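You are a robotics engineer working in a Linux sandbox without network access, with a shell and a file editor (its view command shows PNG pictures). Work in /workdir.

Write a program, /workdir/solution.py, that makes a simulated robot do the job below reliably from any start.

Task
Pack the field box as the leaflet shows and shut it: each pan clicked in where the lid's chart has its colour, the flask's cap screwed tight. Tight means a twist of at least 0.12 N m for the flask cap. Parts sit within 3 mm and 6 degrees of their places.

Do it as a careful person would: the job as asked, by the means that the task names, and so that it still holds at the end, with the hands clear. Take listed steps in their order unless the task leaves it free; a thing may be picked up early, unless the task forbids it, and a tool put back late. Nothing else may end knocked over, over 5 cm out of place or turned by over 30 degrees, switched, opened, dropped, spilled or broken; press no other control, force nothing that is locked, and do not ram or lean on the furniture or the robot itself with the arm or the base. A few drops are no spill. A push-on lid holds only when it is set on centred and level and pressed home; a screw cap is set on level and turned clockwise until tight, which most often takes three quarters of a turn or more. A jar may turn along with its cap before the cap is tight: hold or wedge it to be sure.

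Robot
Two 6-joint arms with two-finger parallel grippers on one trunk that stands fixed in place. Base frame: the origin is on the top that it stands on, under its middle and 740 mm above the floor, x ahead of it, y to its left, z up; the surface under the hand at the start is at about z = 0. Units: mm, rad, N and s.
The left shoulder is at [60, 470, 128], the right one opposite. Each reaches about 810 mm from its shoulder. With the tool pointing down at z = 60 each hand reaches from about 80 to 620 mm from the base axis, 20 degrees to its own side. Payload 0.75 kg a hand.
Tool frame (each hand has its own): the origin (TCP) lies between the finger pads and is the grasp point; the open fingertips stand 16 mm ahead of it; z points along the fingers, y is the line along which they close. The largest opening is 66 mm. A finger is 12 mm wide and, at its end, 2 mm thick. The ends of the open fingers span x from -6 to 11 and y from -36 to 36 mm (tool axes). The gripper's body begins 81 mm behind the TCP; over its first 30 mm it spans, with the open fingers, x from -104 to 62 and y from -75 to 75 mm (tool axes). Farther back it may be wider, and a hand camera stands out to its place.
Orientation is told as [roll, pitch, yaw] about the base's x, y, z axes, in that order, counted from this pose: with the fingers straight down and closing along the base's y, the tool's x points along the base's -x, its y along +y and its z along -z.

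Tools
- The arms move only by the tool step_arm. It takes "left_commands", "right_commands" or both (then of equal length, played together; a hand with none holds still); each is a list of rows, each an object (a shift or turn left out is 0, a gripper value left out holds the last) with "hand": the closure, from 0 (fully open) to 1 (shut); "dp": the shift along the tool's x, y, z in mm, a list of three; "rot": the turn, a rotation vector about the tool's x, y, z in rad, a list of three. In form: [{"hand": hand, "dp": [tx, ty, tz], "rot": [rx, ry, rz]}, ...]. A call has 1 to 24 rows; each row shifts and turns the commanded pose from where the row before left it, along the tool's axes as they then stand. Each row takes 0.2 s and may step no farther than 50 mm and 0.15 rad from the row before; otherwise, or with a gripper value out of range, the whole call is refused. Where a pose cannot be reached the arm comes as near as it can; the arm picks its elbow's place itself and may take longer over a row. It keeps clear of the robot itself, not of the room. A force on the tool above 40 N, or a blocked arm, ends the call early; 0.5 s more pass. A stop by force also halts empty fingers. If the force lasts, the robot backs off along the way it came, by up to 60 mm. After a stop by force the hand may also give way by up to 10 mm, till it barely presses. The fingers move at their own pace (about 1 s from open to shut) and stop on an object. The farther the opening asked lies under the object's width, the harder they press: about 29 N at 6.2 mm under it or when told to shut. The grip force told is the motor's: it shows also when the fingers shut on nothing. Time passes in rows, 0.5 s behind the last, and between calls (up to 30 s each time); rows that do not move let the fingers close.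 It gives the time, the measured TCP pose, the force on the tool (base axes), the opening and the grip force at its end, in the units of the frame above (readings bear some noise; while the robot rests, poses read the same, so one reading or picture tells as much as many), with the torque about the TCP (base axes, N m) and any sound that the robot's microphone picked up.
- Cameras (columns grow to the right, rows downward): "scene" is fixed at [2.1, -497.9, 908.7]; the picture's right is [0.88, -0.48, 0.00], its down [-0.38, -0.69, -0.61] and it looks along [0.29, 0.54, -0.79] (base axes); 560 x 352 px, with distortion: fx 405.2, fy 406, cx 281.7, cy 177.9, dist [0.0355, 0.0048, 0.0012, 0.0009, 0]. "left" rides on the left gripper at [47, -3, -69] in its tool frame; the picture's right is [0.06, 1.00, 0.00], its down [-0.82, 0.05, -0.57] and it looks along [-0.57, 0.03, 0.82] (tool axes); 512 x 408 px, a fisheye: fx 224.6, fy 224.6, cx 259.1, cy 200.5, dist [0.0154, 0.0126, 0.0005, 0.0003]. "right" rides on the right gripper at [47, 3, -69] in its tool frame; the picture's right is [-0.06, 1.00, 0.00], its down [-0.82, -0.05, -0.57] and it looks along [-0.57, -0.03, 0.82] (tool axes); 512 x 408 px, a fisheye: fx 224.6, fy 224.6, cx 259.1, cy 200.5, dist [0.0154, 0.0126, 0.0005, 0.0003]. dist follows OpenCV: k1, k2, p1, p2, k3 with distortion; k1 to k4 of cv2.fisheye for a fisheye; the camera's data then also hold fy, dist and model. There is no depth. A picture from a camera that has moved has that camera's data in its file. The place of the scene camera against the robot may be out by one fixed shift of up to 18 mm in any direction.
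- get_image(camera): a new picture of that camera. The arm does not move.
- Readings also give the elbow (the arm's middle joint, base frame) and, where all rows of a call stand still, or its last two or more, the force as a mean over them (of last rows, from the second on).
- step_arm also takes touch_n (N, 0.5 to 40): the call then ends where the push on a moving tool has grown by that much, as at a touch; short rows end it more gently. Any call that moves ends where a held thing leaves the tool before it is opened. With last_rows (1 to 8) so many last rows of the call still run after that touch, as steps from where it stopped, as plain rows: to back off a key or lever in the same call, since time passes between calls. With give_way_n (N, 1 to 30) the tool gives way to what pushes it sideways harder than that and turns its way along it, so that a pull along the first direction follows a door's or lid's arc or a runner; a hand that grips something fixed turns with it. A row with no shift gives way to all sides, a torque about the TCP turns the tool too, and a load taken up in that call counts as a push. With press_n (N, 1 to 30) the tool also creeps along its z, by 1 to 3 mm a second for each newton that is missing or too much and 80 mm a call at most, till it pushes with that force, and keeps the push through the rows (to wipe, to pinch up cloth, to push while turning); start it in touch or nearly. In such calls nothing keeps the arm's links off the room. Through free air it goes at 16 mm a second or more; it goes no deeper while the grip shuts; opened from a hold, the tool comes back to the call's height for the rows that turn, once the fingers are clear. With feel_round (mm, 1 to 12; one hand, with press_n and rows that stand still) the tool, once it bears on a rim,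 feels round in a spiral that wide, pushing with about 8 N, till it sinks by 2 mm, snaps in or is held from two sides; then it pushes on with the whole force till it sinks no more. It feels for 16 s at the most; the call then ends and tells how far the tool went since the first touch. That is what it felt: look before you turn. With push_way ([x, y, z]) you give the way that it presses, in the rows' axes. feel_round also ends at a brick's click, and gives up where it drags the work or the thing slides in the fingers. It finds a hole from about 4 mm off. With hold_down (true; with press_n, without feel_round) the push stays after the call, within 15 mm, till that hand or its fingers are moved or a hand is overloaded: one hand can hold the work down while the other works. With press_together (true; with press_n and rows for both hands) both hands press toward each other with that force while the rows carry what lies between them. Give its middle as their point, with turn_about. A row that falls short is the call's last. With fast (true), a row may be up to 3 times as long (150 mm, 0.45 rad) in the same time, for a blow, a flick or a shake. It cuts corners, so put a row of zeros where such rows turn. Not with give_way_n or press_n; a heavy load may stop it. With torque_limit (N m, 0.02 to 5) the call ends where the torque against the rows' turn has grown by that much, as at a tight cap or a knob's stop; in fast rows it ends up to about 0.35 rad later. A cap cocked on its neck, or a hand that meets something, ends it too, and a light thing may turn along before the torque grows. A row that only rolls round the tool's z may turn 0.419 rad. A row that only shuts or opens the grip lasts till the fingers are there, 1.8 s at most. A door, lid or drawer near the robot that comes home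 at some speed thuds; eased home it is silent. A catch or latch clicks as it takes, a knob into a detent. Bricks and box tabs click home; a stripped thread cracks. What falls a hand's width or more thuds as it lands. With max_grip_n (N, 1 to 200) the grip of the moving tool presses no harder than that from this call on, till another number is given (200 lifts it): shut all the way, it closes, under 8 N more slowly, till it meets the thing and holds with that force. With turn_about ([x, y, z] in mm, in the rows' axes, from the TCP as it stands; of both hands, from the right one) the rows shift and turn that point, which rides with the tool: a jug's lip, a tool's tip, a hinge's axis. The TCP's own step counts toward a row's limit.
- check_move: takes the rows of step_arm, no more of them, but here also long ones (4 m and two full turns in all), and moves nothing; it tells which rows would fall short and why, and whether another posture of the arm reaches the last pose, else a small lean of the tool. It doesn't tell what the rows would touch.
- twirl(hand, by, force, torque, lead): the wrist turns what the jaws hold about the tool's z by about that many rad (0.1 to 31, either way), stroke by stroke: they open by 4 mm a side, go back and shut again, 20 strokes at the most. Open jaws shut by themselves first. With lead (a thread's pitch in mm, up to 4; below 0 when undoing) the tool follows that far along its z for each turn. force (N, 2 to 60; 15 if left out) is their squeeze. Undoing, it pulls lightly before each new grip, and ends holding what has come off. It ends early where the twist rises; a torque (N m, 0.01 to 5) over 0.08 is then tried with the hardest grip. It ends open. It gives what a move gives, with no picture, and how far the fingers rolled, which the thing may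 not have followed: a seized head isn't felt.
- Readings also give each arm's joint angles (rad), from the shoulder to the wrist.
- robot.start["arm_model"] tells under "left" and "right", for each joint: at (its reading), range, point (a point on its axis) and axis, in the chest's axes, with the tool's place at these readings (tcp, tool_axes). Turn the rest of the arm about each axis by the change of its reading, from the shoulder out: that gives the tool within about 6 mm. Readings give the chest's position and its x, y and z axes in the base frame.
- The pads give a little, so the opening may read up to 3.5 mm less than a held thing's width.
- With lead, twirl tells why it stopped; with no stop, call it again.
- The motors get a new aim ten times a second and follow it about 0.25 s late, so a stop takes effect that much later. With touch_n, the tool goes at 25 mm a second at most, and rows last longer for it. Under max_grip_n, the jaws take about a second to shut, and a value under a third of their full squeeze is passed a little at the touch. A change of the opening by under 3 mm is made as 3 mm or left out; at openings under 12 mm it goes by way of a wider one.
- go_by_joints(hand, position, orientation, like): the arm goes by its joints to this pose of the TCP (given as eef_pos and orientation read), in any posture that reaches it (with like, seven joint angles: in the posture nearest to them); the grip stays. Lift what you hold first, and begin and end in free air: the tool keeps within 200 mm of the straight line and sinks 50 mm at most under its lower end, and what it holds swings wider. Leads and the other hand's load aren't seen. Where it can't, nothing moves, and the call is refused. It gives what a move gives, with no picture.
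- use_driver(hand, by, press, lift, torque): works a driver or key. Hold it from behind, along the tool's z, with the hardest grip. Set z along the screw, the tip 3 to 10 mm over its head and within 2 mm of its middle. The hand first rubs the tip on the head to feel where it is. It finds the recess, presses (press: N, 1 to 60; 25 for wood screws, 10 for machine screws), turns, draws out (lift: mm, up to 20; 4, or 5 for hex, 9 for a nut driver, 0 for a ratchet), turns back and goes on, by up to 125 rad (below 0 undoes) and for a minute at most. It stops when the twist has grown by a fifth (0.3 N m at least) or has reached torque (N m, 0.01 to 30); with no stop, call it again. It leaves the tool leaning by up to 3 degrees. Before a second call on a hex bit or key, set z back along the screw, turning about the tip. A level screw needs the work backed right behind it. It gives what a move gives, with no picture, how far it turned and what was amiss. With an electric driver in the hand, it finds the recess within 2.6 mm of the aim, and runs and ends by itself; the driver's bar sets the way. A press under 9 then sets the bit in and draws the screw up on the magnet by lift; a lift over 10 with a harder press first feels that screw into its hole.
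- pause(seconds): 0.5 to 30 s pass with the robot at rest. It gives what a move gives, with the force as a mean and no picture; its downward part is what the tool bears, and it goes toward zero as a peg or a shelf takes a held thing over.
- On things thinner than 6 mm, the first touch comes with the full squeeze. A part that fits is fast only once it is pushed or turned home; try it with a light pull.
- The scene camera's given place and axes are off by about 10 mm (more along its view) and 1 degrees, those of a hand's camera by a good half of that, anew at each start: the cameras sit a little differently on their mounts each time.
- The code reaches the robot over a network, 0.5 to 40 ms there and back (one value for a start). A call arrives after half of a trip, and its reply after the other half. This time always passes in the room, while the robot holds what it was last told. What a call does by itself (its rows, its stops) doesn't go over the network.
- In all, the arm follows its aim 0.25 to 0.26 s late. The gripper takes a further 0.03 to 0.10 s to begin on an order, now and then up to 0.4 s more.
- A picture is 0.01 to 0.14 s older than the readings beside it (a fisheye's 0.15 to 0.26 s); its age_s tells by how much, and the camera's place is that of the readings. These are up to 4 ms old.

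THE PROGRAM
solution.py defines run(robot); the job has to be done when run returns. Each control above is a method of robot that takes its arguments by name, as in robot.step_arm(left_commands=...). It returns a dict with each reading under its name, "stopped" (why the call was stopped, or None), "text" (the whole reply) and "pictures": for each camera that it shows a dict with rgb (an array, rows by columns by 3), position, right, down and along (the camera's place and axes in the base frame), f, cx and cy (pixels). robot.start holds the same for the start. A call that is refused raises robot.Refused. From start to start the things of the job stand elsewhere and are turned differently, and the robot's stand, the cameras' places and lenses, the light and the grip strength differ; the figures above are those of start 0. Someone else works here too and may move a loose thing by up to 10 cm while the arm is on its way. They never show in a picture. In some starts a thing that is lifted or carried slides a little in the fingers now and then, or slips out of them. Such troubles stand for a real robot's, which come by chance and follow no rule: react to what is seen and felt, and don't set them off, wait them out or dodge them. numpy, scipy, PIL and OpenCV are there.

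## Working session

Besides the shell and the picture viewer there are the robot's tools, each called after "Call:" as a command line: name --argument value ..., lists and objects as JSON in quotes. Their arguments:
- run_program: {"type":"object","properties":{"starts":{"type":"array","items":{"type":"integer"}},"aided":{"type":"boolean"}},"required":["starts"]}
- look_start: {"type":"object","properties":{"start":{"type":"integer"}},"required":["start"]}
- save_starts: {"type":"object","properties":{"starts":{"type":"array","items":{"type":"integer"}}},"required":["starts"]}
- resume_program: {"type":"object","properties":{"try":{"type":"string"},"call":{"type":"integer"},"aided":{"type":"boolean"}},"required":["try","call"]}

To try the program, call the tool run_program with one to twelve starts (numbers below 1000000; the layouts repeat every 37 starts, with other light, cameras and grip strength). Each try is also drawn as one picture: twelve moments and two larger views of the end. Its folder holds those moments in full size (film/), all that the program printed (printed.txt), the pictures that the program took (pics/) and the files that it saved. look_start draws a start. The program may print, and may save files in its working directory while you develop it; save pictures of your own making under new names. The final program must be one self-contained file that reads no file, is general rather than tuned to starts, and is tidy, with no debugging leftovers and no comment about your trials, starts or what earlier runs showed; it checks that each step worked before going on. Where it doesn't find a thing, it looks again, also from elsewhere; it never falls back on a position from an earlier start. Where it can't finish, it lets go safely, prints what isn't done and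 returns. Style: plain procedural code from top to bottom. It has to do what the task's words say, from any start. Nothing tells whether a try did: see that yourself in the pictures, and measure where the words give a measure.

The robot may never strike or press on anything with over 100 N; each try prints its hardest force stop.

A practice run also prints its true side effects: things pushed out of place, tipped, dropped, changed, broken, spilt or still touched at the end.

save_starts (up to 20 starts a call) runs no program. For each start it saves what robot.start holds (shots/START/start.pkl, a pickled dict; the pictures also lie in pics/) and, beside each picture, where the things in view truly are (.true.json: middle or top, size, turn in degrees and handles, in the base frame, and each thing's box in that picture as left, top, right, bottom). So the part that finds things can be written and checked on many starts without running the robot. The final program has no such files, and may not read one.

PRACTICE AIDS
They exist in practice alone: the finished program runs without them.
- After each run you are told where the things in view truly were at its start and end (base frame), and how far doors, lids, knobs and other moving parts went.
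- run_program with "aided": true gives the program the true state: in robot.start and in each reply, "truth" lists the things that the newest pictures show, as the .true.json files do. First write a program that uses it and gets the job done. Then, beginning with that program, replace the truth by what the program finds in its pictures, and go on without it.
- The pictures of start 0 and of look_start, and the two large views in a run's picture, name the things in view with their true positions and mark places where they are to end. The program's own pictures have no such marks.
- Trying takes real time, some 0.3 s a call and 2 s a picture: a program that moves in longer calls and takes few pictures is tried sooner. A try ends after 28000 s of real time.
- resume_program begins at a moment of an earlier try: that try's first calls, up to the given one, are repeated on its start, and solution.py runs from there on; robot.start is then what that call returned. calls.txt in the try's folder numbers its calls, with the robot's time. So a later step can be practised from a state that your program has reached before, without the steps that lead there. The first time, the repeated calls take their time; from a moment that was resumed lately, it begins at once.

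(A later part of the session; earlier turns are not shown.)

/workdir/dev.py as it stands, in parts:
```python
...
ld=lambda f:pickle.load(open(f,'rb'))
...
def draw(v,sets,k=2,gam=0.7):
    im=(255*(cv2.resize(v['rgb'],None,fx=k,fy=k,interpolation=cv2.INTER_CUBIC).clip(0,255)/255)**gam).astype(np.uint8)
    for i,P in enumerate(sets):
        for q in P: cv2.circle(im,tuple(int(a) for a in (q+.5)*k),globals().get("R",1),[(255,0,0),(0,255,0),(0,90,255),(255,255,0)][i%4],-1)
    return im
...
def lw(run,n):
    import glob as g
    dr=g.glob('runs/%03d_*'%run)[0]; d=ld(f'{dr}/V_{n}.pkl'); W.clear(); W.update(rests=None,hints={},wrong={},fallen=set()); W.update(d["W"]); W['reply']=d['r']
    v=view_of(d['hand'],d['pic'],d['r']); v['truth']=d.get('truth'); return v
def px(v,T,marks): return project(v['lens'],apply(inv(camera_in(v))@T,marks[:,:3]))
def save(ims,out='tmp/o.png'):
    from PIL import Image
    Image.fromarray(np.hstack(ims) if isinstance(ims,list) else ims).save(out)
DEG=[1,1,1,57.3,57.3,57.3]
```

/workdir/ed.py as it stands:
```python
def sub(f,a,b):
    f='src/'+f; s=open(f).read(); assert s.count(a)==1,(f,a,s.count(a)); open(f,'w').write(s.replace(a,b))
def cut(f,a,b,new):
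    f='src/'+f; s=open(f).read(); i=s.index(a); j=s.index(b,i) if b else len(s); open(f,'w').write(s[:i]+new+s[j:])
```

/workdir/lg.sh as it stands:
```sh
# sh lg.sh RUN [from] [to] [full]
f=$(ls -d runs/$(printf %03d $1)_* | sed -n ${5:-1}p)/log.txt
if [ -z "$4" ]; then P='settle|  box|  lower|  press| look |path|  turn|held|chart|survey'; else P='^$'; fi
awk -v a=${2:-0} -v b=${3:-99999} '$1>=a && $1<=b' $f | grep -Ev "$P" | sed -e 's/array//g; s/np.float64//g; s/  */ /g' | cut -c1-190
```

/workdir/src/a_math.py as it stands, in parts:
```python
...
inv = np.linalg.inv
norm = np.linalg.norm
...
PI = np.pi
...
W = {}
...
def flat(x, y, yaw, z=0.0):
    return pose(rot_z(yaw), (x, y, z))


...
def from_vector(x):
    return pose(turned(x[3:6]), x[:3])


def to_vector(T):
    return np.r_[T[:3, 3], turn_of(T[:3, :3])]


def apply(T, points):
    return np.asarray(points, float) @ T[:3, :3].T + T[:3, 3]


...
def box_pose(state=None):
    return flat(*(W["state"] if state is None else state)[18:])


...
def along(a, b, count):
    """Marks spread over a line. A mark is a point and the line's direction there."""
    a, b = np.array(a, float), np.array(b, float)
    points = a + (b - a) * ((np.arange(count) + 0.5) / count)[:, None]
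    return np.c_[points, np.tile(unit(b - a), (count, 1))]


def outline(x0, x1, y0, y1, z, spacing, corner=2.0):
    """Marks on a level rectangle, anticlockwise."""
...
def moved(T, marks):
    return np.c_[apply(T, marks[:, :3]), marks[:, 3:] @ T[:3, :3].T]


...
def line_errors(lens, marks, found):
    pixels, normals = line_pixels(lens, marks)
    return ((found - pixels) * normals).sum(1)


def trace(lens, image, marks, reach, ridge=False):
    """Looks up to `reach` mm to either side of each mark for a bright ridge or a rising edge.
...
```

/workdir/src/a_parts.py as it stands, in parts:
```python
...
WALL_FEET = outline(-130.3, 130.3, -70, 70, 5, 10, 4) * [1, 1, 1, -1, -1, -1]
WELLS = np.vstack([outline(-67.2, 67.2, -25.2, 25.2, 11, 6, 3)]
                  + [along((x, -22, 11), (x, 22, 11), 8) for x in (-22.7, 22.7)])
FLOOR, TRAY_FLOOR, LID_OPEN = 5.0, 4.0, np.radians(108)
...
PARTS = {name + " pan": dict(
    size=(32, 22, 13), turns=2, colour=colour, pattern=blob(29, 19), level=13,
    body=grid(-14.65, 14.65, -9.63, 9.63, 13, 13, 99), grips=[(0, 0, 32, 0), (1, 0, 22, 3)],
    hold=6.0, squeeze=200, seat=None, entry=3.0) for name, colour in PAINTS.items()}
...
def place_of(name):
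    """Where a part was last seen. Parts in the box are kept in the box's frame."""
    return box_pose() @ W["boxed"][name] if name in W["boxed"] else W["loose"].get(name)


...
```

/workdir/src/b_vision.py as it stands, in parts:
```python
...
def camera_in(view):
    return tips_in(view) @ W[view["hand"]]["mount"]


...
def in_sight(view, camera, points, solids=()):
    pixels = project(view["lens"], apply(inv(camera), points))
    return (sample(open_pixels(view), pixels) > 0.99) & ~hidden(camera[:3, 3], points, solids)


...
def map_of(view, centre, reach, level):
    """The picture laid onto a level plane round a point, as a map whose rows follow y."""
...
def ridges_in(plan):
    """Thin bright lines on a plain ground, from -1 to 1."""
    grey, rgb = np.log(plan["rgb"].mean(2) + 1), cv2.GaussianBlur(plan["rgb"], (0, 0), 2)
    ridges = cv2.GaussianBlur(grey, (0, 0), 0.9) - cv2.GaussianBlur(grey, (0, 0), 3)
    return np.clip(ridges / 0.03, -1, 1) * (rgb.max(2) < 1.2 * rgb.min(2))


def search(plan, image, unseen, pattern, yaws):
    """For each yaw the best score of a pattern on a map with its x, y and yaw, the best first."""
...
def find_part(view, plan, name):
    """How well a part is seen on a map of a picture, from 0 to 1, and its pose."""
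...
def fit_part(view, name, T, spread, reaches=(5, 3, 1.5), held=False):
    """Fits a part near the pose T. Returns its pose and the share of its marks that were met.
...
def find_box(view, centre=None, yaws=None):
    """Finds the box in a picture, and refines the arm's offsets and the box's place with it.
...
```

```bash
cd /workdir; sh lg.sh 33 | grep -v "after .* pan\|seen .* pan\|closed 30\|hover\|snap" | cut -c1-170
```

```text
 41.1 ===== lemon pan
 41.1 plan lemon pan 2.61 2.61 ('left', 2) [ 0. 3.45 6.09 2.13 -2.13 0.19] None
 81.8 closed 31.00 31.20
 117.8 ===== tangerine pan
 117.8 plan tangerine pan 0.88 0.88 ('left', 2) [ 0. 3.45 6.09 2.13 -2.13 0.19] None
 131.0 closed 31.00 30.70
 171.1 step ['heard: pop'] None
 174.8 ===== vermilion pan
 174.8 plan vermilion pan 12.78 inf ('left', 19) [-3.45 0. 6.09 3.13 -0. 0.27] [270. -60. 0.]
 332.7 search vermilion pan 0.60 None ([114.0, 319.0, 7.0], 29.0, 0, [0.0, 13.0], ([-37.46, 305.86, 7. ]))
 332.7 TROUBLE vermilion pan the vermilion pan was not found
 339.9 search vermilion pan 0.98 [112.68 321.29 -1.08 0. 0. 119.17] ([114.0, 319.0, 7.0], 29.0, 0, [0.0, 13.0], ([-37.46, 305.86, 7. ]))
 339.9 plan vermilion pan 12.85 inf ('left', 19) [-3.45 0. 6.09 3.13 -0. 0.27] [270. -60. 0.]
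 494.9 search vermilion pan 0.60 None ([114.0, 319.0, 7.0], 29.0, 0, [0.0, 13.0], ([-37.46, 305.86, 7. ]))
 494.9 TROUBLE vermilion pan the vermilion pan was not found
 502.2 search vermilion pan 0.98 [112.9 321.87 -1.1 0. 0. 119.33] ([114.0, 319.0, 7.0], 29.0, 0, [0.0, 13.0], ([-37.46, 305.86, 7. ]))
 502.2 plan vermilion pan 12.92 inf ('left', 19) [-3.45 0. 6.09 3.13 -0. 0.27] [270. -60. 0.]
 658.0 search vermilion pan 0.60 None ([114.0, 319.0, 7.0], 29.0, 0, [0.0, 13.0], ([-37.46, 305.86, 7. ]))
 658.0 TROUBLE vermilion pan the vermilion pan was not found
 665.1 search vermilion pan 0.98 [113. 321.66 -0.88 0. 0. 119.32] ([114.0, 319.0, 7.0], 29.0, 0, [0.0, 13.0], ([-37.46, 305.86, 7. ]))
 665.1 plan vermilion pan 12.89 inf ('left', 19) [-3.45 0. 6.09 3.13 -0. 0.27] [270. -60. 0.]
 822.0 search vermilion pan 0.60 None ([114.0, 319.0, 7.0], 29.0, 0, [0.0, 13.0], ([-37.46, 305.86, 7. ]))
 822.0 TROUBLE vermilion pan the vermilion pan was not found
 829.0 search vermilion pan 0.98 [112.85 322.53 -0.66 0. 0. 119.06] ([114.0, 319.0, 7.0], 29.0, 0, [0.0, 13.0], ([-37.46, 305.86, 7. ]))
 829.0 plan vermilion pan 13.35 inf ('left', 19) [-3.45 0. 6.09 3.13 -0. 0.27] [270. -60. 0.]
 985.9 search vermilion pan 0.60 None ([114.0, 319.0, 7.0], 29.0, 0, [0.0, 13.0], ([-37.46, 305.86, 7. ]))
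 985.9 TROUBLE vermilion pan the vermilion pan was not found
 987.5 ===== opera pan
 987.5 plan opera pan 0.20 0.20 ('left', 0) [ 0. 3.5 6. 2.22 -2.22 -0. ] None
 996.7 closed 31.00 31.00
1020.6 ===== mauve pan
1020.6 plan mauve pan 0.38 0.38 ('left', 1) [-0. -3.5 6. 2.22 2.22 0. ] None
1035.7 closed 31.00 30.80
1062.6 ===== azure pan
1062.6 plan azure pan 6.82 6.82 ('left', 40) [ 0. 2.8 6.3 1.85 -1.85 0.62] None
1114.4 ===== lagoon pan
1114.4 plan lagoon pan 2.09 2.09 ('left', 2) [ 0. 3.45 6.09 2.13 -2.13 0.19] None
1128.3 closed 31.00 31.10
1159.2 ===== leaf green pan
1159.2 plan leaf green pan 0.10 0.10 ('left', 0) [ 0. 3.5 6. 2.22 -2.22 -0. ] None
1171.0 closed 31.00 30.90
1198.2 ===== earth brown pan
1198.2 plan earth brown pan 0.05 0.05 ('left', 1) [-0. -3.5 6. 2.22 2.22 0. ] None
1212.7 closed 31.00 30.70
1235.5 ===== black pan
1235.5 plan black pan 0.45 0.45 ('left', 0) [ 0. 3.5 6. 2.22 -2.22 -0. ] None
1255.2 closed 31.00 31.20
1287.5 ===== flask
1287.5 plan flask 8.74 8.74 ('right', 37) [-3.03 0. 7.75 3.03 -0. 0.81] None
1311.7 seen flask 0.92 (([-0.61, -1.98, 4.47]), (0.0)) ([360.0, -196.0, 18.0], -85.0, 0, [4.0, 31.0], ([ 26.52, -260.85, 18. ]))
1316.6 closed 40.60 30.90
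1375.3 after flask 0.94 [-0.2 0.58 0.23 2.53 0.4 0.16] ([335.0, 116.0, 19.0], -71.0, 0, [5.0, 32.0], ([104.14, 41.35, 19. ]))
1375.3 ===== cap
1375.3 plan cap 3.20 3.20 ('right', 41) [-1.64 -2.85 3.67 -2.54 -1.47 -0.45] None
1410.4 seen cap 0.99 (([ 3.28, -0.3 , 1.73]), (0.0)) None
1414.9 closed 35.50 31.20
1451.9 after cap 0.92 [ 0.4 -0.17 1.59 -0.01 0.18 0.05] None
1451.9 strokes ((4.786084389919714), 'left', (0.0)) [300. 290. 280. 270. 260. 250. 240. 230. 220. 210. 200. 190. 180.]
1463.2 cap 0.91 [-0.14 0.63 2.08 -0.03 -0.12 -0. ] [250.57 43.55 0.33] ([335.0, 117.0, 19.0], -71.0, 0, [5.0, 32.0], ([104.46, 42.3 , 19. ]))
1465.6 cap 0.80 [-0.13 0.21 1.31 -0.05 -0.1 -0. ] [250.27 43.44 0.33] ([335.0, 117.0, 19.0], -71.0, 0, [5.0, 32.0], ([104.46, 42.3 , 19. ]))
1468.7 closed 35.50
1492.7 cap 0.89 [-0.34 -0.14 1.13 -0.31 0.11 -0. ] [250.3 43.36 0.33] ([335.0, 116.0, 19.0], -73.0, 0, [5.0, 32.0], ([104.14, 41.35, 19. ]))
1494.4 closed 35.80
1518.4 cap 0.86 [-0.1 -0.03 1.13 -0.22 0.09 -0. ] [250.32 43.27 0.33] ([335.0, 116.0, 19.0], -72.0, 0, [5.0, 32.0], ([104.46, 42.3 , 19. ]))
1521.0 closed 35.20
1544.9 cap 0.86 [ 0.07 -0.46 1.45 -0.28 0. -0. ] [250.29 43.31 0.33] ([335.0, 116.0, 19.0], -73.0, 0, [5.0, 32.0], ([104.46, 42.3 , 19. ]))
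1546.6 closed 35.50
1570.7 cap 0.74 [-0.21 0.16 1.76 -0.28 0.15 -0. ] [250.27 43.34 0.33] ([335.0, 116.0, 19.0], -73.0, 0, [5.0, 32.0], ([104.46, 42.3 , 19. ]))
1571.8 closed 35.80
1584.4 cap 0.50 [-0.04 -0.6 0.76 -0.04 -0.01 -0. ] [250.25 43.47 0.33] ([335.0, 116.0, 19.0], -73.0, 0, [5.0, 32.0], ([104.46, 42.3 , 19. ]))
1584.4 ===== sponge
1584.4 plan sponge 2.16 2.16 ('right', 16) [ 3.29 0. 9.17 -0. -2.79 -0. ] None
1600.1 seen sponge 0.96 (([0.23, 0.68, 4.35]), (0.0)) ([372.0, -346.0, 15.0], -80.0, 0, [4.0, 26.0], ([ -10.97, -406.58, 15. ]))
1605.2 closed 23.00 5.10
1626.4 after sponge 0.97 [-0.43 -0.09 -0.07 -0. 0.19 1.54] ([353.0, 65.0, 16.0], 20.0, 0, [5.0, 27.0], ([104.88, -11.79, 16. ]))
1626.4 ===== tube
1626.4 plan tube 6.40 6.40 ('left', 65) [ 8.55 0.16 7.46 2.87 -0.03 -0.25] None
1647.2 seen tube 0.93 (([ 2.51, 1.08, -0.42]), (0.0)) ([384.0, 227.0, 12.0], -87.0, 5, [3.0, 21.0], ([186.93, 131.29, 12. ]))
1653.1 closed 16.30 11.90
1686.7 after tube 0.93 [-1.77 -0.96 -0.55 1.38 0.13 -1.02] ([297.0, 84.0, 13.0], 18.0, 5, [4.0, 22.0], ([58.11, 24.41, 13. ]))
1686.7 ===== brush
1686.7 plan brush 0.23 0.23 ('right', 0) [3.5 0. 1.5 0. 3.14 0. ] None
1697.7 seen brush 0.94 (([0.36, 0.29, 2.59]), (0.0)) ([196.0, -285.0, 18.0], -85.0, 5, [12.0, 23.0], ([-157.52, -291.6 , 18. ]))
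1703.3 closed 9.30 31.20
1721.5 after brush 0.95 [ 0.7 -0.24 -2.2 0.44 0.43 -0.25] ([224.0, -22.0, 16.0], 19.0, 4, [10.0, 21.0], ([-45.42, -52.05, 16. ]))
1721.5 ===== eraser
1721.5 plan eraser 0.12 0.12 ('left', 1) [-0. -3.5 7. 2.22 2.22 0. ] None
1730.5 seen eraser 0.96 (([ 1.88, -0.82, 0.43]), (0.0)) ([384.0, 282.0, 12.0], 0.0, 0, [4.0, 20.0], ([204.84, 183.3 , 12. ]))
1735.9 closed 38.40 14.40
1768.1 after eraser 0.96 [-0.97 0.43 -0.52 -0.51 -0. -0.13] ([346.0, 19.0, 13.0], 19.0, 0, [5.0, 21.0], ([ 83.28, -53. , 13. ]))
1768.1 ===== insert
1768.1 plan insert 0.64 0.64 ('right', 1) [-3.5 0. 3. 3.14 -0. 0. ] None
1780.8 seen insert 0.50 (([ 6.77, -0.1 , -0.23]), (0.0)) ([271.0, -279.0, 10.0], -85.0, 0, [4.0, 15.0], ([ -84.65, -310.35, 10. ]))
1780.8 seen insert 0.50 (([ 6.77, -0.1 , -0.23]), (0.0)) ([271.0, -279.0, 10.0], -85.0, 0, [4.0, 15.0], ([ -84.65, -310.35, 10. ]))
1793.3 search insert 0.79 [ 269.47 -279.35 -0.38 0. 0. 94.84] ([271.0, -279.0, 10.0], -85.0, 0, [4.0, 15.0], ([ -84.65, -310.35, 10. ]))
1793.3 plan insert 0.64 0.64 ('right', 1) [-3.5 0. 3. 3.14 -0. 0. ] None
1800.4 seen insert 0.84 (([0.1 , 2.17, 2.46]), (0.0)) ([271.0, -279.0, 10.0], -85.0, 0, [4.0, 15.0], ([ -84.65, -310.35, 10. ]))
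1805.3 closed 51.20 30.40
1837.7 after insert 0.94 [-0.1 -0.44 -0.43 -0.33 -0.31 -0.06] ([202.0, 42.0, 25.0], 19.0, 2, [18.0, 31.0], ([-45.38, 15.63, 25. ]))
1837.7 ===== lid
1847.4 after flask 0.60 [ 1.06 -0.14 0.14 -0.47 0.02 -2.13] ([335.0, 116.0, 19.0], -73.0, 0, [5.0, 32.0], ([104.46, 42.3 , 19. ]))
1847.4 after sponge 0.71 [-0.88 0.56 -1.25 2.01 0.05 0.32] ([353.0, 65.0, 16.0], 20.0, 0, [5.0, 27.0], ([104.88, -11.79, 16. ]))
1847.4 after tube 0.91 [-2.06 -1.1 0.28 0.36 0.58 -1.05] ([297.0, 84.0, 13.0], 18.0, 5, [4.0, 22.0], ([58.11, 24.41, 13. ]))
1847.4 after brush 0.96 [-0.76 -0.88 -1.28 0.03 -1.39 0.22] ([224.0, -22.0, 16.0], 19.0, 5, [10.0, 21.0], ([-45.42, -52.05, 16. ]))
1847.4 after eraser 0.77 [-0.16 -0.29 -1.14 -1.7 -0.01 -2.02] ([346.0, 19.0, 13.0], 19.0, 0, [5.0, 21.0], ([ 83.28, -53. , 13. ]))
1847.4 after insert 0.84 [-0.77 -0.58 -0.92 -0.08 1.77 -0.03] ([202.0, 42.0, 25.0], 19.0, 2, [18.0, 31.0], ([-45.38, 15.63, 25. ]))
1861.1 search vermilion pan 0.99 [113.21 320.65 -0.35 0. 0. 119.1 ] ([114.0, 319.0, 7.0], 29.0, 0, [0.0, 13.0], ([-38.41, 306.19, 7. ]))
1861.1 plan vermilion pan inf inf () None inf
1861.1 TROUBLE vermilion pan no arm can take the vermilion pan to its place
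1864.5 plan vermilion pan inf inf () None inf
1864.5 TROUBLE vermilion pan no arm can take the vermilion pan to its place
1867.3 plan vermilion pan inf inf () None inf
1867.3 TROUBLE vermilion pan no arm can take the vermilion pan to its place
1870.5 plan vermilion pan inf inf () None inf
1870.5 TROUBLE vermilion pan no arm can take the vermilion pan to its place
1873.5 plan vermilion pan inf inf () None inf
1873.5 TROUBLE vermilion pan no arm can take the vermilion pan to its place
1876.5 plan vermilion pan inf inf () None inf
1876.5 TROUBLE vermilion pan no arm can take the vermilion pan to its place
1879.5 plan vermilion pan inf inf () None inf
1879.5 TROUBLE vermilion pan no arm can take the vermilion pan to its place
1882.5 plan vermilion pan inf inf () None inf
1882.5 TROUBLE vermilion pan no arm can take the vermilion pan to its place
1885.5 plan vermilion pan inf inf () None inf
1885.5 TROUBLE vermilion pan no arm can take the vermilion pan to its place
1888.6 plan vermilion pan inf inf () None inf
1888.6 TROUBLE vermilion pan no arm can take the vermilion pan to its place
```

View /workdir/runs/033_start4/film.png

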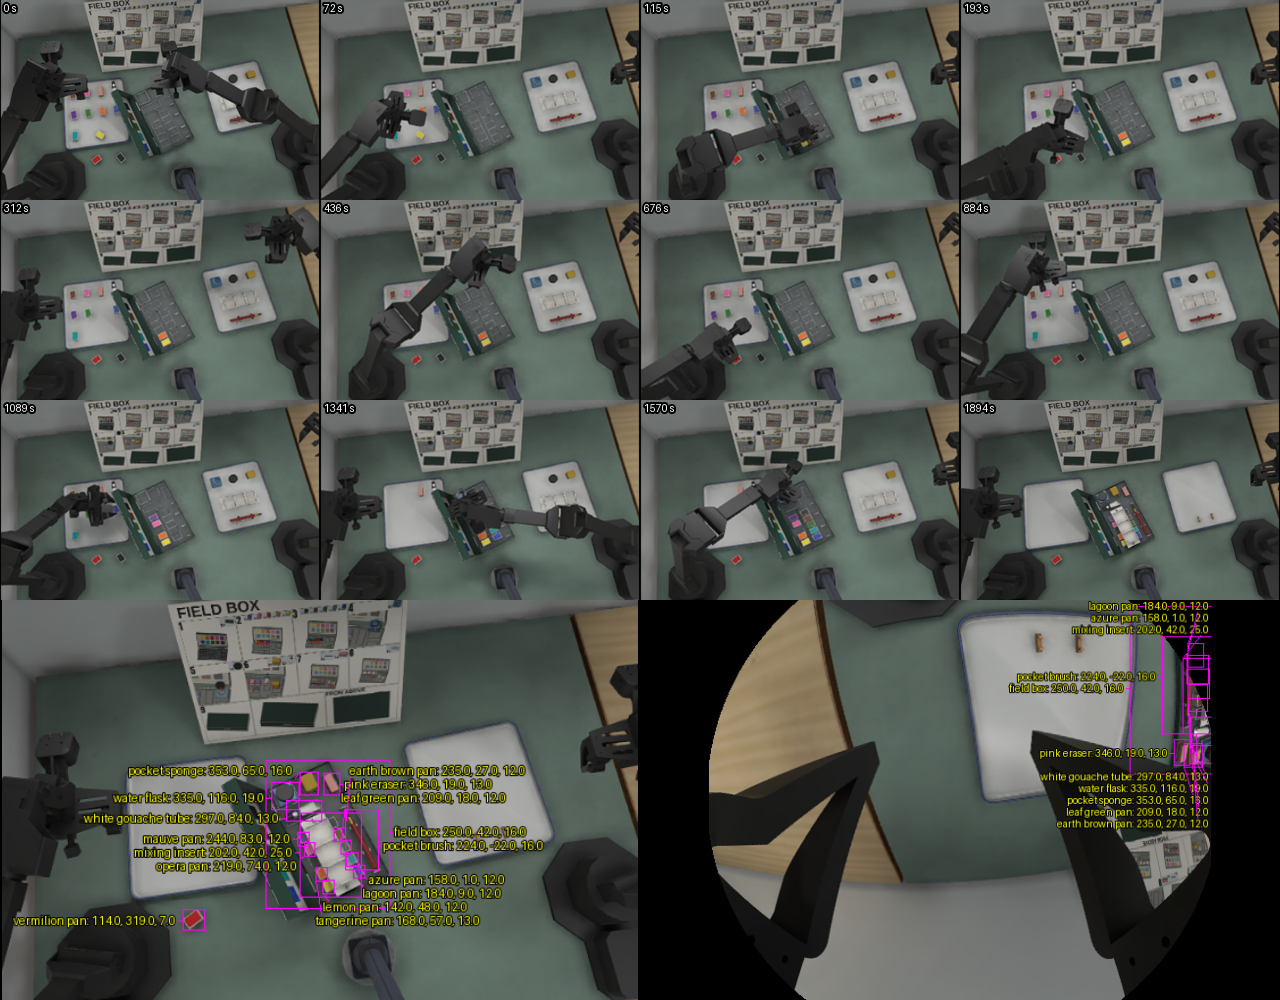

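```bash
cd /workdir; sh lg.sh 33 140 200 1 | cut -c1-150; sh lg.sh 33 | grep -c snap;  sh lg.sh 33 | grep  "heard\|after.*pan"
```

```text
 141.1 look 16 left [170.85 31.48 51.38]
 141.1 held 1.00 [ 0.01 0.61 0.68 0.44 -0.08 0.26]
 141.1 box 145 159 [ 0.27 0.56 0.73 0.19 -0.18 0.44] None
 142.4 settle [ 0.83 1.13 3.97 0.09 -0.13 0.17] [ -2. -15.38 6.33] [ 3.11 10.56 5.74]
 143.3 settle [ 1.41 -0.31 1.29 -0.25 -0.18 0.29] [ -2. -13.46 5.46] [ 3.11 11.75 5.74]
 144.2 settle [-0.38 0.43 -0.51 0.09 0.36 0.41] [ -2. -14.02 5.46] [ 3.11 11.4 5.74]
 144.2 look 17 left [167.98 60.57 16.66]
 144.2 held 1.00 [-0.01 -0. 0.06 0.04 0.05 -0.04]
 144.2 box 114 126 [0.24 0.29 0.56 0.27 0.41 0.4 ] None
 144.2 hover [-0.57 -0.44 6.62 -0.4 0.21 0.36] [0.01 2.76 4.67] ([166.0, 58.0, 18.0], -161.0, 1, [11.0, 25.0], ([-72.65, 40.88, 18. ]))
 144.2 settle [-0.6 0.39 1.62 0.07 0.45 0.36] [ -2. -14.02 5.46] [ 3.11 11.4 5.74]
 145.4 settle [-0.42 1.21 -0.58 0.31 0.47 0.02] [ -2. -14.53 5.46] [ 3.11 11.09 5.74]
 146.3 settle [-0.45 -0.86 0.04 -0.22 0.47 -0.22] [ -2. -14.53 5.46] [ 3.11 11.09 5.74]
 147.2 settle [ 0.83 0.32 -0.48 0.11 0.04 -0.14] [ -2. -14.53 5.46] [ 3.11 11.09 5.74]
 148.2 settle [ 0.34 0.21 -0.27 0.03 0.25 -0.14] [ -2. -14.53 5.46] [ 3.11 11.09 5.74]
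 149.3 lower [ 0.25 -0.96 1.05 -0.1 0.45 0.15] [-0.1 0.22 1.54]
 150.4 lower [ 0.26 -0.91 0.94 0.03 0.44 0.01] [-1.1 1.98 3.08]
 151.6 lower [ 0.36 -0.91 0.94 0.03 0.44 0.01] [-0.23 0.74 3.88]
 152.7 lower [ 0.36 -0.91 0.84 0.03 0.44 0.01] [ 0.01 -0.45 6.11]
 154.1 press [ 0.29 -0.08 -0.12] [-1.86 2.06 14.06]
 155.4 press [ 0.19 -0.06 -0.22] [-1.77 -1.93 19.27]
 156.7 press [ 0.38 -0.21 -0.33] [-2.5 -2.08 22.51]
 157.9 press [ 0.46 -0.2 -0.54] [-1.77 -4.53 26.27]
 158.8 look 18 left [169.2 59.3 11.85]
 158.8 held 1.00 [-0.02 0.06 0.05 0.03 0.14 -0.15]
 158.8 box 126 130 [0.18 1.27 1.08 0.78 0.03 1.22] None
 158.8 hover [-0.43 0.3 1.42 1.33 0.27 -1.85] [0.01 2.7 4.62] ([167.0, 57.0, 13.0], -163.0, 1, [6.0, 20.0], ([-72.65, 40.88, 13. ]))
 162.5 settle [ 1.15 -0.23 1.89 -0.16 0.16 0.06] [ -2. -14.53 5.46] [ 3.11 11.09 5.74]
 163.6 lower [ 0.34 -1.41 5.2 -0.14 0.47 -0.03] [-0.77 1.62 0.88]
 164.8 lower [ 0.33 -1.28 5. -0.03 0.51 -0.05] [-1.19 2.58 6.03]
 166.1 press [ 1.09 0.19 -0.91] [-0.65 -0.06 14.51]
 167.4 press [ 0.98 0.14 -0.93] [-1.46 -1.17 20.36]
 168.8 press [ 0.84 0.16 -1.04] [-2.14 -3.85 25.62]
 170.2 step ['heard: snap'] None
 170.2 press [ 0.75 0.52 -1.26] [-2.5 -4.35 33.71]
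 171.1 step ['heard: pop'] None
 174.8 look 19 left [169.39 27.96 57.28]
 174.8 box 192 212 [ 0.46 0.91 0.71 -0.15 -0.1 0.99] None
 174.8 after tangerine pan 1.00 [ 0.11 0.25 0.81 0.3 0.16 -1.4 ] ([167.0, 56.0, 13.0], -163.0, 0, [6.0, 20.0], ([-72.97, 39.93, 13. ]))
 174.8 ===== vermilion pan
 174.8 plan vermilion pan 12.78 inf ('left', 19) [-3.45 0. 6.09 3.13 -0. 0.27] [270. -60. 0.]
 180.7 path 24 -6.28 [20. 10.59]
 189.6 look 20 left [153.53 353.88 39.9 ]
 189.6 seen vermilion pan 0 None ([114.0, 319.0, 7.0], 29.0, 0, [0.0, 13.0], ([-37.46, 305.86, 7. ]))
 189.6 seen vermilion pan 0 None ([114.0, 319.0, 7.0], 29.0, 0, [0.0, 13.0], ([-37.46, 305.86, 7. ]))
 189.6 path 0 1.23 [ 6.43 -10.12]
 192.5 look 21 left [134.79 252.71 210.06]
 192.5 path 0 1.51 [-10.61 -10.12]
 196.7 look 22 left [136.58 252.85 208.97]
 196.7 path 0 1.53 [-8.45 5.13]
9
 112.7 step ['heard: snap'] None
 117.8 after lemon pan 1.00 [ 0.05 -0.06 0.22 0.16 -0.01 -1.04] ([141.0, 49.0, 12.0], -163.0, 0, [5.0, 18.0], ([-99.22, 40.51, 12. ]))
 170.2 step ['heard: snap'] None
 171.1 step ['heard: pop'] None
 174.8 after tangerine pan 1.00 [ 0.11 0.25 0.81 0.3 0.16 -1.4 ] ([167.0, 56.0, 13.0], -163.0, 0, [6.0, 20.0], ([-72.97, 39.93, 13. ]))
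1014.8 step ['heard: snap'] None
1020.6 after opera pan 1.00 [ 0.16 -0.25 0.39 0.31 -0.04 -0.14] ([218.0, 74.0, 12.0], -161.0, 0, [5.0, 18.0], ([-18.89, 40.35, 12. ]))
1056.6 step ['heard: snap'] None
1062.6 after mauve pan 1.00 [ 0.04 0.01 -0.18 0.02 -0.07 0.4 ] ([244.0, 82.0, 12.0], -161.0, 0, [5.0, 18.0], ([ 7.35, 39.77, 12. ]))
1109.4 step ['heard: snap'] None
1114.4 after azure pan 1.00 [ 0.07 -0.03 -0.02 -0.08 -0.03 -0.61] ([158.0, 0.0, 12.0], -162.0, 0, [5.0, 18.0], ([-100.66, -9.76, 12. ]))
1154.6 step ['heard: snap'] None
1159.2 after lagoon pan 1.00 [-0.11 0.07 -0.67 -0.29 -0.03 -0.65] ([184.0, 9.0, 12.0], 18.0, 0, [5.0, 18.0], ([-73.15, -9.71, 12. ]))
1193.1 step ['heard: snap'] None
1198.2 after leaf green pan 1.00 [-0.12 0.1 -0.7 -0.37 -0.14 0.4 ] ([209.0, 18.0, 12.0], -161.0, 0, [5.0, 18.0], ([-46.58, -9.34, 12. ]))
1230.7 step ['heard: snap'] None
1235.5 after earth brown pan 1.00 [-0.09 0.09 -0.36 0.76 -0. 0.45] ([235.0, 26.0, 12.0], -161.0, 0, [5.0, 18.0], ([-19.39, -10.24, 12. ]))
1282.8 step ['heard: snap'] None
1287.5 after black pan 1.00 [ 0.02 0.08 -1.58 -1.17 -0.13 0.14] None
```

```bash
cd /workdir; cat > tmp/b.py <<'E'
exec(open('dev.py').read())
ims=[]
for n in (18,19):
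    v=lw(33,n); T=box_pose()@W['seats']['tangerine pan']
    c=px(v,T,np.zeros((1,3))+[0,0,8])[0].astype(int)*4
    ims.append(draw(v,[],k=4)[max(0,c[1]-250):,c[0]-250:c[0]+250][:500])
v=lw(33,20); ims.append(cv2.resize(draw(v,[px(v,place_of('vermilion pan'),outline(-16,16,-11,11,13,4))],k=2),(627,500)))
save(ims)
print(camera_in(v)[:3,3],place_of('vermilion pan')[:3,3])
E
python tmp/b.py;  sh lg.sh 33 0 99999 1 | grep -B4 "heard: snap" -A1 | grep "press\|snap"| cut -c1-70
```

```text
[131.22 384.29 141.83] [112.32 320.02  -0.42]
 111.3 press [ 0.07 0.28 -2.11] [-1.35 1.4 13.56]
 112.7 step ['heard: snap'] None
 112.7 press [ 0.02 0.35 -2.93] [-1.92 -1.61 16.82]
 166.1 press [ 1.09 0.19 -0.91] [-0.65 -0.06 14.51]
 167.4 press [ 0.98 0.14 -0.93] [-1.46 -1.17 20.36]
 168.8 press [ 0.84 0.16 -1.04] [-2.14 -3.85 25.62]
 170.2 step ['heard: snap'] None
 170.2 press [ 0.75 0.52 -1.26] [-2.5 -4.35 33.71]
1012.2 press [ 0.12 0.01 -0.2 ] [-1.97 2.52 13.51]
1013.5 press [ 0.19 0.06 -0.39] [-1.77 2.07 17.61]
1014.8 step ['heard: snap'] None
1014.8 press [-0.22 0.28 -1.69] [-2.74 4.1 23.12]
1051.5 press [ 0.17 -0.26 -0.01] [-2.66 6.66 10.28]
1052.8 press [ 0.11 -0.27 -0.13] [-2.56 6.63 17.48]
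1054.2 press [ 0.18 -0.25 -0.24] [-1.23 4.83 20.44]
1055.5 press [ 0.13 -0.12 -0.45] [-1.32 4.37 23.46]
1056.6 step ['heard: snap'] None
1056.6 press [-0.22 0.19 -1.47] [-1.48 3.21 24.91]
1109.4 step ['heard: snap'] None
1109.4 press [ 0.6 -0.22 -0.74] [-2.3 0.84 15.18]
1153.1 press [ 0.17 0.05 -0.1 ] [ 1.18 -3.12 8.66]
1154.6 step ['heard: snap'] None
1154.6 press [ 0.26 0.42 -1.21] [ 0.16 -2.99 10.08]
1191.8 press [ 0.43 -0.76 -0.3 ] [-0.67 1.79 8.26]
1193.1 step ['heard: snap'] None
1193.1 press [ 0.47 -0.19 -1.6 ] [-1.29 3.2 16.96]
1228.0 press [ 0.1 -0.07 -0.46] [ 0.63 -2.48 10.16]
1229.3 press [ 0.27 0.05 -0.37] [ 1.5 -3.2 15.66]
1230.7 step ['heard: snap'] None
1230.7 press [ 0.5 -0.15 -1.56] [ 2.16 -3.72 17.64]
1277.7 press [-0.44 0.6 -2.25] [ 1.06 -1.03 10.36]
1279.0 press [-0.42 0.6 -2.38] [ 1.26 -1.88 16.91]
1280.4 press [-0.38 0.6 -2.51] [ 2.26 -3.07 21.3 ]
1281.7 press [-0.39 0.6 -2.71] [ 3.11 -4.96 25.54]
1282.8 step ['heard: snap'] None
1282.8 press [-0.32 -0.15 -3.62] [ 2.55 -3.16 25.32]
```

View /workdir/tmp/o.png

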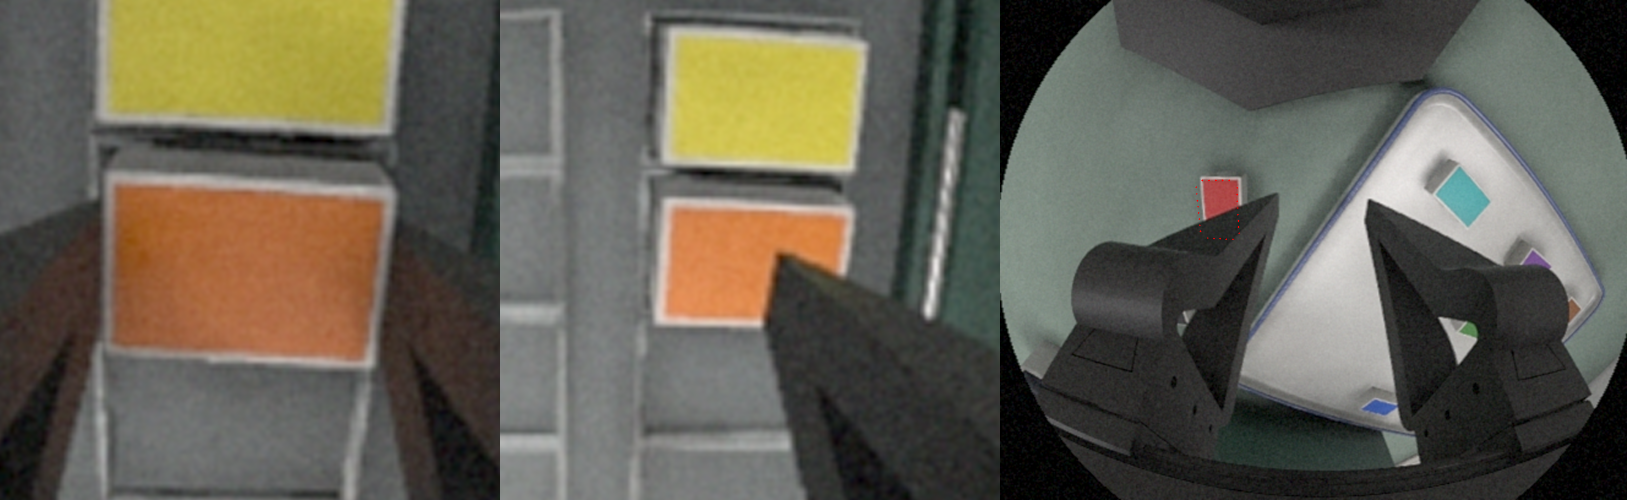

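```bash
cd /workdir; sh lg.sh 33 1768 1801 1 | grep look; cat > tmp/b.py <<'E'
exec(open('dev.py').read())
ims=[]
for n in map(int,sys.argv[1:]):
    v=lw(33,n); name='insert'; T0=place_of(name); print(T0[:3,3])
    plan=map_of(v,T0[:3,3],35+81,T0[2,3]+11); q,T=find_part(v,plan,name); print(q,T[:3,3],search(plan,ridges_in(plan),0,PARTS[name]['pattern'],np.arange(0,PI,6/162))[:2])
    ims.append(draw(v,[px(v,T,WELLS)],k=2,gam=1.6)[:,150:900])
save(ims)
E
```

```text
1768.1 look 268 left [345.33 15.84 65.61]
1780.8 look 269 right [ 270.65 -276.93 58.05]
1788.6 look 270 right [ 270.59 -281. 212.66]
1793.3 look 271 right [ 270.04 -277.89 208.81]
1800.4 look 272 right [ 270.62 -281.5 57.24]
```

```bash
cd /workdir; python tmp/b.py 269 272
```

```text
[ 270.74 -278.14   -0.73]
0.5047463169223383 [ 277.5  -278.23   -0.96] [(0.7614350914955139, np.float64(279.7352348609728), np.float64(-277.88636276560845), np.float64(1.6666666666666665)), (0.748740553855896, np.float64(279.7352348609728), np.float64(-277.88636276560845), np.float64(1.6296296296296295))]
[ 269.47 -279.35   -0.38]
0.840942845137223 [ 269.57 -277.18    2.08] [(0.6729804873466492, np.float64(280.96973783865747), np.float64(-277.8523546602344), np.float64(1.6666666666666665)), (0.6595153212547302, np.float64(280.96973783865747), np.float64(-279.1023546602344), np.float64(1.6296296296296295))]
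```

View /workdir/tmp/o.png

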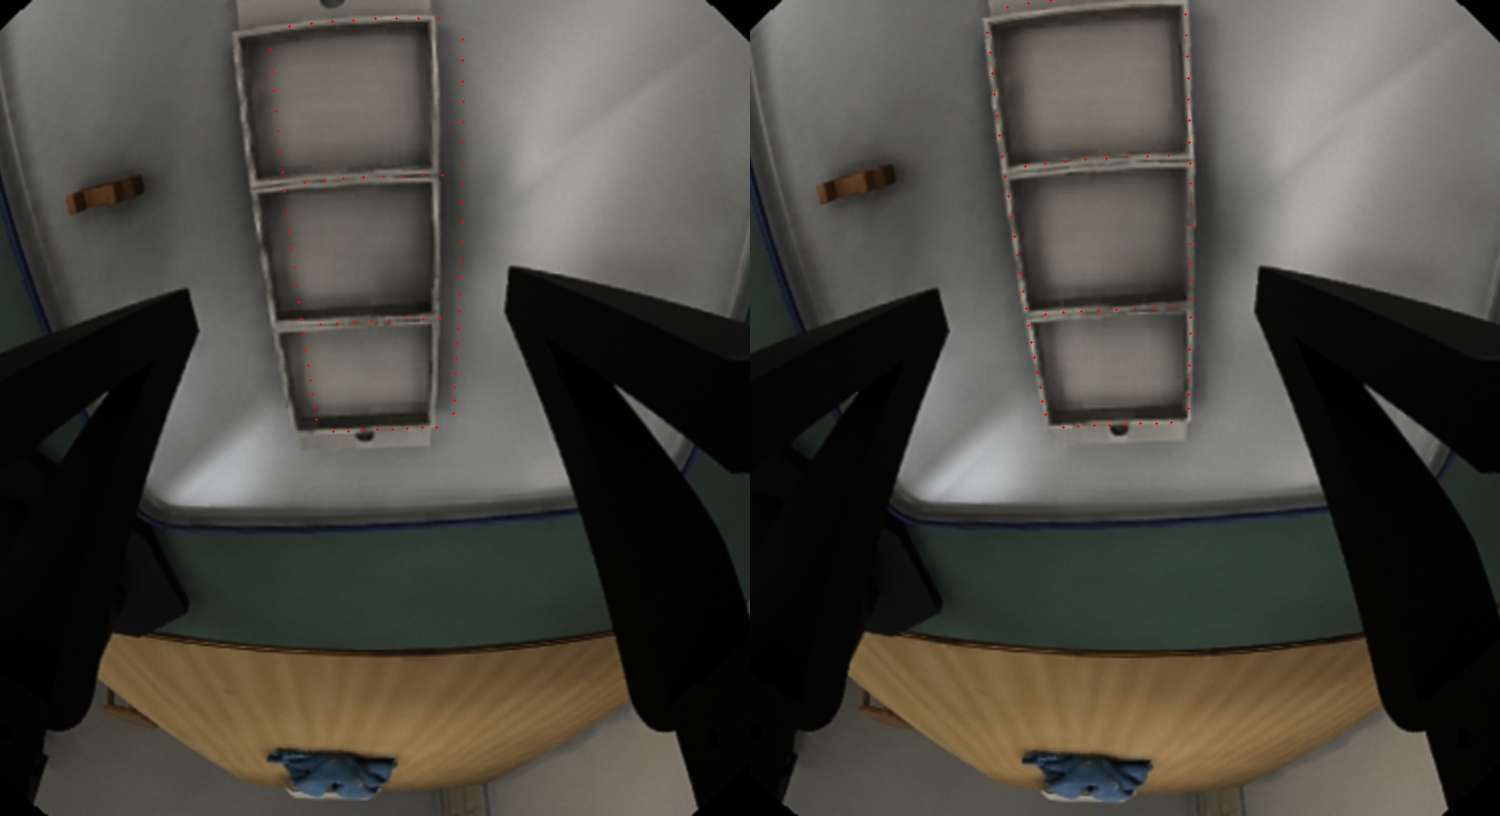

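```bash
cd /workdir; cat > tmp/b.py <<'E'
exec(open('dev.py').read())
import re
note=lambda *a:None
from scipy.optimize import least_squares
def marks(p):
    return np.vstack([outline(-p[0],p[0],-p[1],p[1],11,6,3)[:0]]+[along((s*p[0],-22,11),(s*p[0],22,11),8) for s in (-1,1)]+[along((-64,s*p[1],11),(64,s*p[1],11),20) for s in (-1,1)]+[along((s*p[2],-22,11),(s*p[2],22,11),8) for s in (-1,1)])
p0=np.array([67.2,25.2,22.7]); V=[]
for run in (32,33):
  N=len(glob.glob('runs/%03d_*/V_*.pkl'%run))
  for n in range(N-30,N):
    v=lw(run,n); h=v['hand']; t=[x for x in v['truth'] if 'insert' in x['name']]; b=[x for x in v['truth'] if x['name']=='field box']
    if not t or not b or W['lid']<1: continue
    t=t[0]; b=b[0]
    c=apply(inv(flat(*b['centre'][:2],np.radians(b['yaw']))),t['centre'])
    if abs(c[0]+46)>4 or abs(c[1]-15)>4 or camera_in(v)[2,3]>230: continue
    B=find_box(v)
    if B is None: continue
    z=np.mean(t['foot_top_z'])-5.5
    T,sh=fit_part(v,'insert',B@flat(*c[:2],0,z),[3,3,3,.02,.04,.1])
    L=inv(B)@T; m=marks(p0); ok=in_sight(v,camera_in(v),apply(T,m[:,:3]))
    f,cc=trace(v['lens'],v['grey'],moved(inv(camera_in(v))@T,m),1.5,True); ok&=cc>0.02
    V.append((n,v['lens'],inv(camera_in(v))@B,to_vector(L),z,f,ok)); print(run,n,sh,to_vector(L)*DEG,z,t['foot_top_z'],ok.sum(),camera_in(v)[2,3])
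def res(x):
    p=x[:3]; r=[]
    for i,(n,lens,C,s,z,f,ok) in enumerate(V):
        d=x[3+6*i:][:6]
        r+=[line_errors(lens,moved(C@from_vector(s+d),marks(p)),f)[ok],[(s[2]+d[2]-z)*1.5]]
    return np.concatenate(r)
x=np.r_[p0,np.zeros(6*len(V))]; print(np.std(res(x)))
s=least_squares(res,x,loss='soft_l1',f_scale=0.4); print(np.std(s.fun),s.x[:3]); print(s.x[3:].reshape(-1,6))
E
python tmp/b.py
```

```text
32 178 0.9444444444444444 [-45.09  11.52  74.07  -0.49   1.52   0.56] 75.5 [75.0, 87.0] 51 169.93310685359972
32 179 0.9074074074074074 [-46.56  15.25  36.47  -0.33  -0.32  -0.26] 38.0 [35.0, 52.0] 49 132.02183056919978
32 180 0.9074074074074074 [-46.19  16.13  19.47  -0.13   0.96   0.37] 21.0 [20.0, 33.0] 49 115.13900496512
32 181 0.9705882352941176 [-47.63  15.56  17.18  -0.     1.36   0.25] 18.0 [18.0, 29.0] 62 165.84698154544088
33 274 0.8983050847457628 [-44.81  14.45  76.38   1.07  -0.5    0.4 ] 77.5 [77.0, 89.0] 53 159.6496644134765
33 275 0.847457627118644 [-46.01  14.95  35.35  -0.53   0.33  -0.06] 36.0 [35.0, 48.0] 55 118.91990321173466
33 276 0.8166666666666667 [-44.17  15.27  20.42  -0.51   0.48  -0.13] 22.0 [21.0, 34.0] 51 104.2160733646031
33 277 0.9444444444444444 [-46.09  15.05  17.54   0.4    0.27  -0.05] 19.0 [18.0, 31.0] 64 157.5617456555941
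0.8698435686280042
0.6289316684205674 [65.51 24.98 21.95]
[[-0.29 -0.1   1.36 -0.   -0.02 -0.  ]
 [-0.39 -0.08  1.25 -0.01 -0.02 -0.  ]
 [-0.32 -0.04  1.34  0.   -0.02 -0.  ]
 [ 0.05  0.05  1.83  0.01 -0.02 -0.  ]
 [-0.67  0.01  0.7  -0.02 -0.01  0.  ]
 [-0.83  0.02  0.71 -0.01 -0.01  0.  ]
 [-0.71  0.13  0.94  0.01 -0.01  0.  ]
 [-0.43  0.36  1.92  0.03 -0.02  0.  ]]
```

```bash
cd /workdir; cat > tmp/e.py <<'E'
from ed import *
sub('a_parts.py','''outline(-67.2, 67.2, -25.2, 25.2, 11, 6, 3)''','''outline(-65.5, 65.5, -25, 25, 11, 6, 3)''')
sub('a_parts.py','''for x in (-22.7, 22.7)''','''for x in (-22, 22)''')
E
python tmp/e.py; cat > tmp/b.py <<'E'
exec(open('dev.py').read())
note=lambda *a:None
old=ridges_in
def mk(k,g,b):
  def f(plan):
    grey, rgb = np.log(plan["rgb"].mean(2) + 1), cv2.GaussianBlur(plan["rgb"], (0, 0), 2)
    r = cv2.morphologyEx(grey, cv2.MORPH_TOPHAT, np.ones((k,k),np.uint8))
    r = r - b*cv2.GaussianBlur(r,(0,0),3)
    return np.clip(r / g, -1, 1) * (rgb.max(2) < 1.2 * rgb.min(2))
  return f
F=[old,mk(5,0.05,1),mk(5,0.08,0),mk(4,0.04,1),mk(7,0.06,1)]
import os
for dr in sorted(glob.glob('runs/0[23]*')):
  run=int(dr[5:8]); N=len(glob.glob(dr+'/V_*.pkl')); k=0
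  for n in list(range(N))[::-1]:
    d=ld(f'{dr}/V_{n}.pkl')
    if 'W' not in d or not d.get('truth') or 'mount' not in d['W'][d['hand']] or 'trays' not in d['W']: continue
    t=[x for x in d['truth'] if 'insert' in x['name']]
    if not t or t[0]['foot_top_z'][0]!=4: continue
    t=t[0]; v=lw(run,n); c=camera_in(v)[:3,3]
    if norm(c[:2]-t['centre'][:2])>0.7*c[2]: continue
    k+=1
    if k>5: break
    plan=map_of(v,t['centre'],130,15); out=[]
    for ridges_in in F:
        s=search(plan,ridges_in(plan),0,PARTS['insert']['pattern'],np.arange(0,PI,6/162))
        q,T=find_part(v,plan,'insert')
        out.append('s%.2f %3.0f,%3.0f q%.2f %s'%(s[0][0],s[0][1]-t['centre'][0],s[0][2]-t['centre'][1],q,'-' if T is None else '%3.0f,%3.0f,%2.0f'%(*(T[:2,3]-t['centre'][:2]),T[2,3])))
    print(run,n,'%.0f'%c[2],*out,sep='|')
E
python tmp/b.py
```

```text
21|51|139|s0.89  -4, -4 q0.93  -3, -2, 3|s0.66  -4, -2 q0.86  -3, -2, 3|s0.75  -4, -2 q0.89  -3, -2, 3|s0.80  -4, -4 q0.90  -3, -2, 3|s0.66  -4, -2 q0.86  -3, -2, 3
21|50|134|s0.70  -4, -2 q0.78  -4, -2, 3|s0.62  -4, -2 q0.76  -4, -2, 3|s0.66  -4, -2 q0.77  -4, -2, 3|s0.51  -4,  5 q0.75  -4,  5, 4|s0.60  -4, -2 q0.75  -4, -2, 3Traceback (most recent call last):
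  File "/workdir/tmp/b.py", line 16, in <module>
    d=ld(f'{dr}/V_{n}.pkl')
  File "<string>", line 5, in <lambda>
FileNotFoundError: [Errno 2] No such file or directory: 'runs/024_start34/V_7.pkl'
```

```bash
cd /workdir; sed -i "s/    d=ld(f'{dr}\/V_{n}.pkl')/    if not os.path.exists(f'{dr}\/V_{n}.pkl'): continue\n    d=ld(f'{dr}\/V_{n}.pkl')/" tmp/b.py; python tmp/b.py
```

```text
21|51|139|s0.89  -4, -4 q0.93  -3, -2, 3|s0.66  -4, -2 q0.86  -3, -2, 3|s0.75  -4, -2 q0.89  -3, -2, 3|s0.80  -4, -4 q0.90  -3, -2, 3|s0.66  -4, -2 q0.86  -3, -2, 3
21|50|134|s0.70  -4, -2 q0.78  -4, -2, 3|s0.62  -4, -2 q0.76  -4, -2, 3|s0.66  -4, -2 q0.77  -4, -2, 3|s0.51  -4,  5 q0.75  -4,  5, 4|s0.60  -4, -2 q0.75  -4, -2, 3
29|10|264|s0.70  36,129 q0.33  35,130, 2|s0.52  69,129 q0.22  69,129, 0|s0.53  68,129 q0.24  28,129, 1|s0.56  54,129 q0.29  74,119, 1|s0.52  69,129 q0.22  69,129, 0
32|176|155|s0.95   4, -1 q0.97   4, -2, 3|s0.76   4, -1 q0.91   4, -2, 3|s0.84   4, -1 q0.93   4, -2, 3|s0.96   4, -2 q0.97   4, -2, 3|s0.79   4, -1 q0.92   4, -2, 3
32|150|159|s0.79   8, 45 q0.74   6, 45, 6|s0.26   8, 46 q0.00 -|s0.33   8, 46 q0.00 -|s0.70   5, 45 q0.71   6, 45, 6|s0.24   6, 46 q0.00 -
32|90|163|s0.75 129,-128 q0.30 132,-132, 1|s0.42 129,-130 q0.00 -|s0.40 129,-130 q0.00 -|s0.51   5,-46 q0.55   6,-47, 5|s0.44 129,-122 q0.00 -
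32|78|258|s0.76  15,-46 q0.90  13, -3, 3|s0.34  12, -4 q0.00 -|s0.43  12, -4 q0.00 -|s0.65  19,  4 q0.56  20,  4, 3|s0.31  12, -2 q0.00 -
32|72|295|s0.81   5,  0 q0.93   5,  1, 5|s0.36   5,  0 q0.00 -|s0.43   5,  0 q0.00 -|s0.77  11,  0 q0.66  12,  0, 3|s0.31   5,  0 q0.00 -
33|272|139|s0.80  -1,  0 q0.86  -1,  1, 3|s0.64  -1,  1 q0.81  -1,  1, 3|s0.70  -1,  0 q0.83  -1,  1, 3|s0.81  -1,  0 q0.86  -1,  1, 3|s0.61  -1,  1 q0.80  -1,  1, 3
33|271|291|s0.76 -66,129 q0.31 -67,133, 0|s0.57  -1,  0 q0.85  -2, -0, 4|s0.66  -1,  0 q0.88  -2, -0, 4|s0.89  -2, -1 q0.95  -2, -0, 4|s0.53  -1,  0 q0.84  -2, -0, 4
33|270|294|s0.73   0,  0 q0.90  -0, -1, 3|s0.63   0,  0 q0.87  -0, -1, 3|s0.68   0,  0 q0.88  -0, -1, 3|s0.85  -1, -1 q0.94  -0, -1, 3|s0.60   0,  0 q0.86  -0, -1, 3
33|269|140|s0.81  -1,  1 q0.91  -2,  1, 3|s0.67  -1,  1 q0.87  -2,  1, 3|s0.74  -1,  1 q0.89  -2,  1, 3|s0.83  -2,  1 q0.92  -2,  1, 3|s0.68  -1,  1 q0.88  -2,  1, 3
33|257|139|s0.76 -125, 38 q0.29 -114, 39, 4|s0.26  -5, 46 q0.00 -|s0.33  -5, 46 q0.00 -|s0.58  -5, 45 q0.83  -4, 45, 3|s0.27  -5, 46 q0.00 -
```

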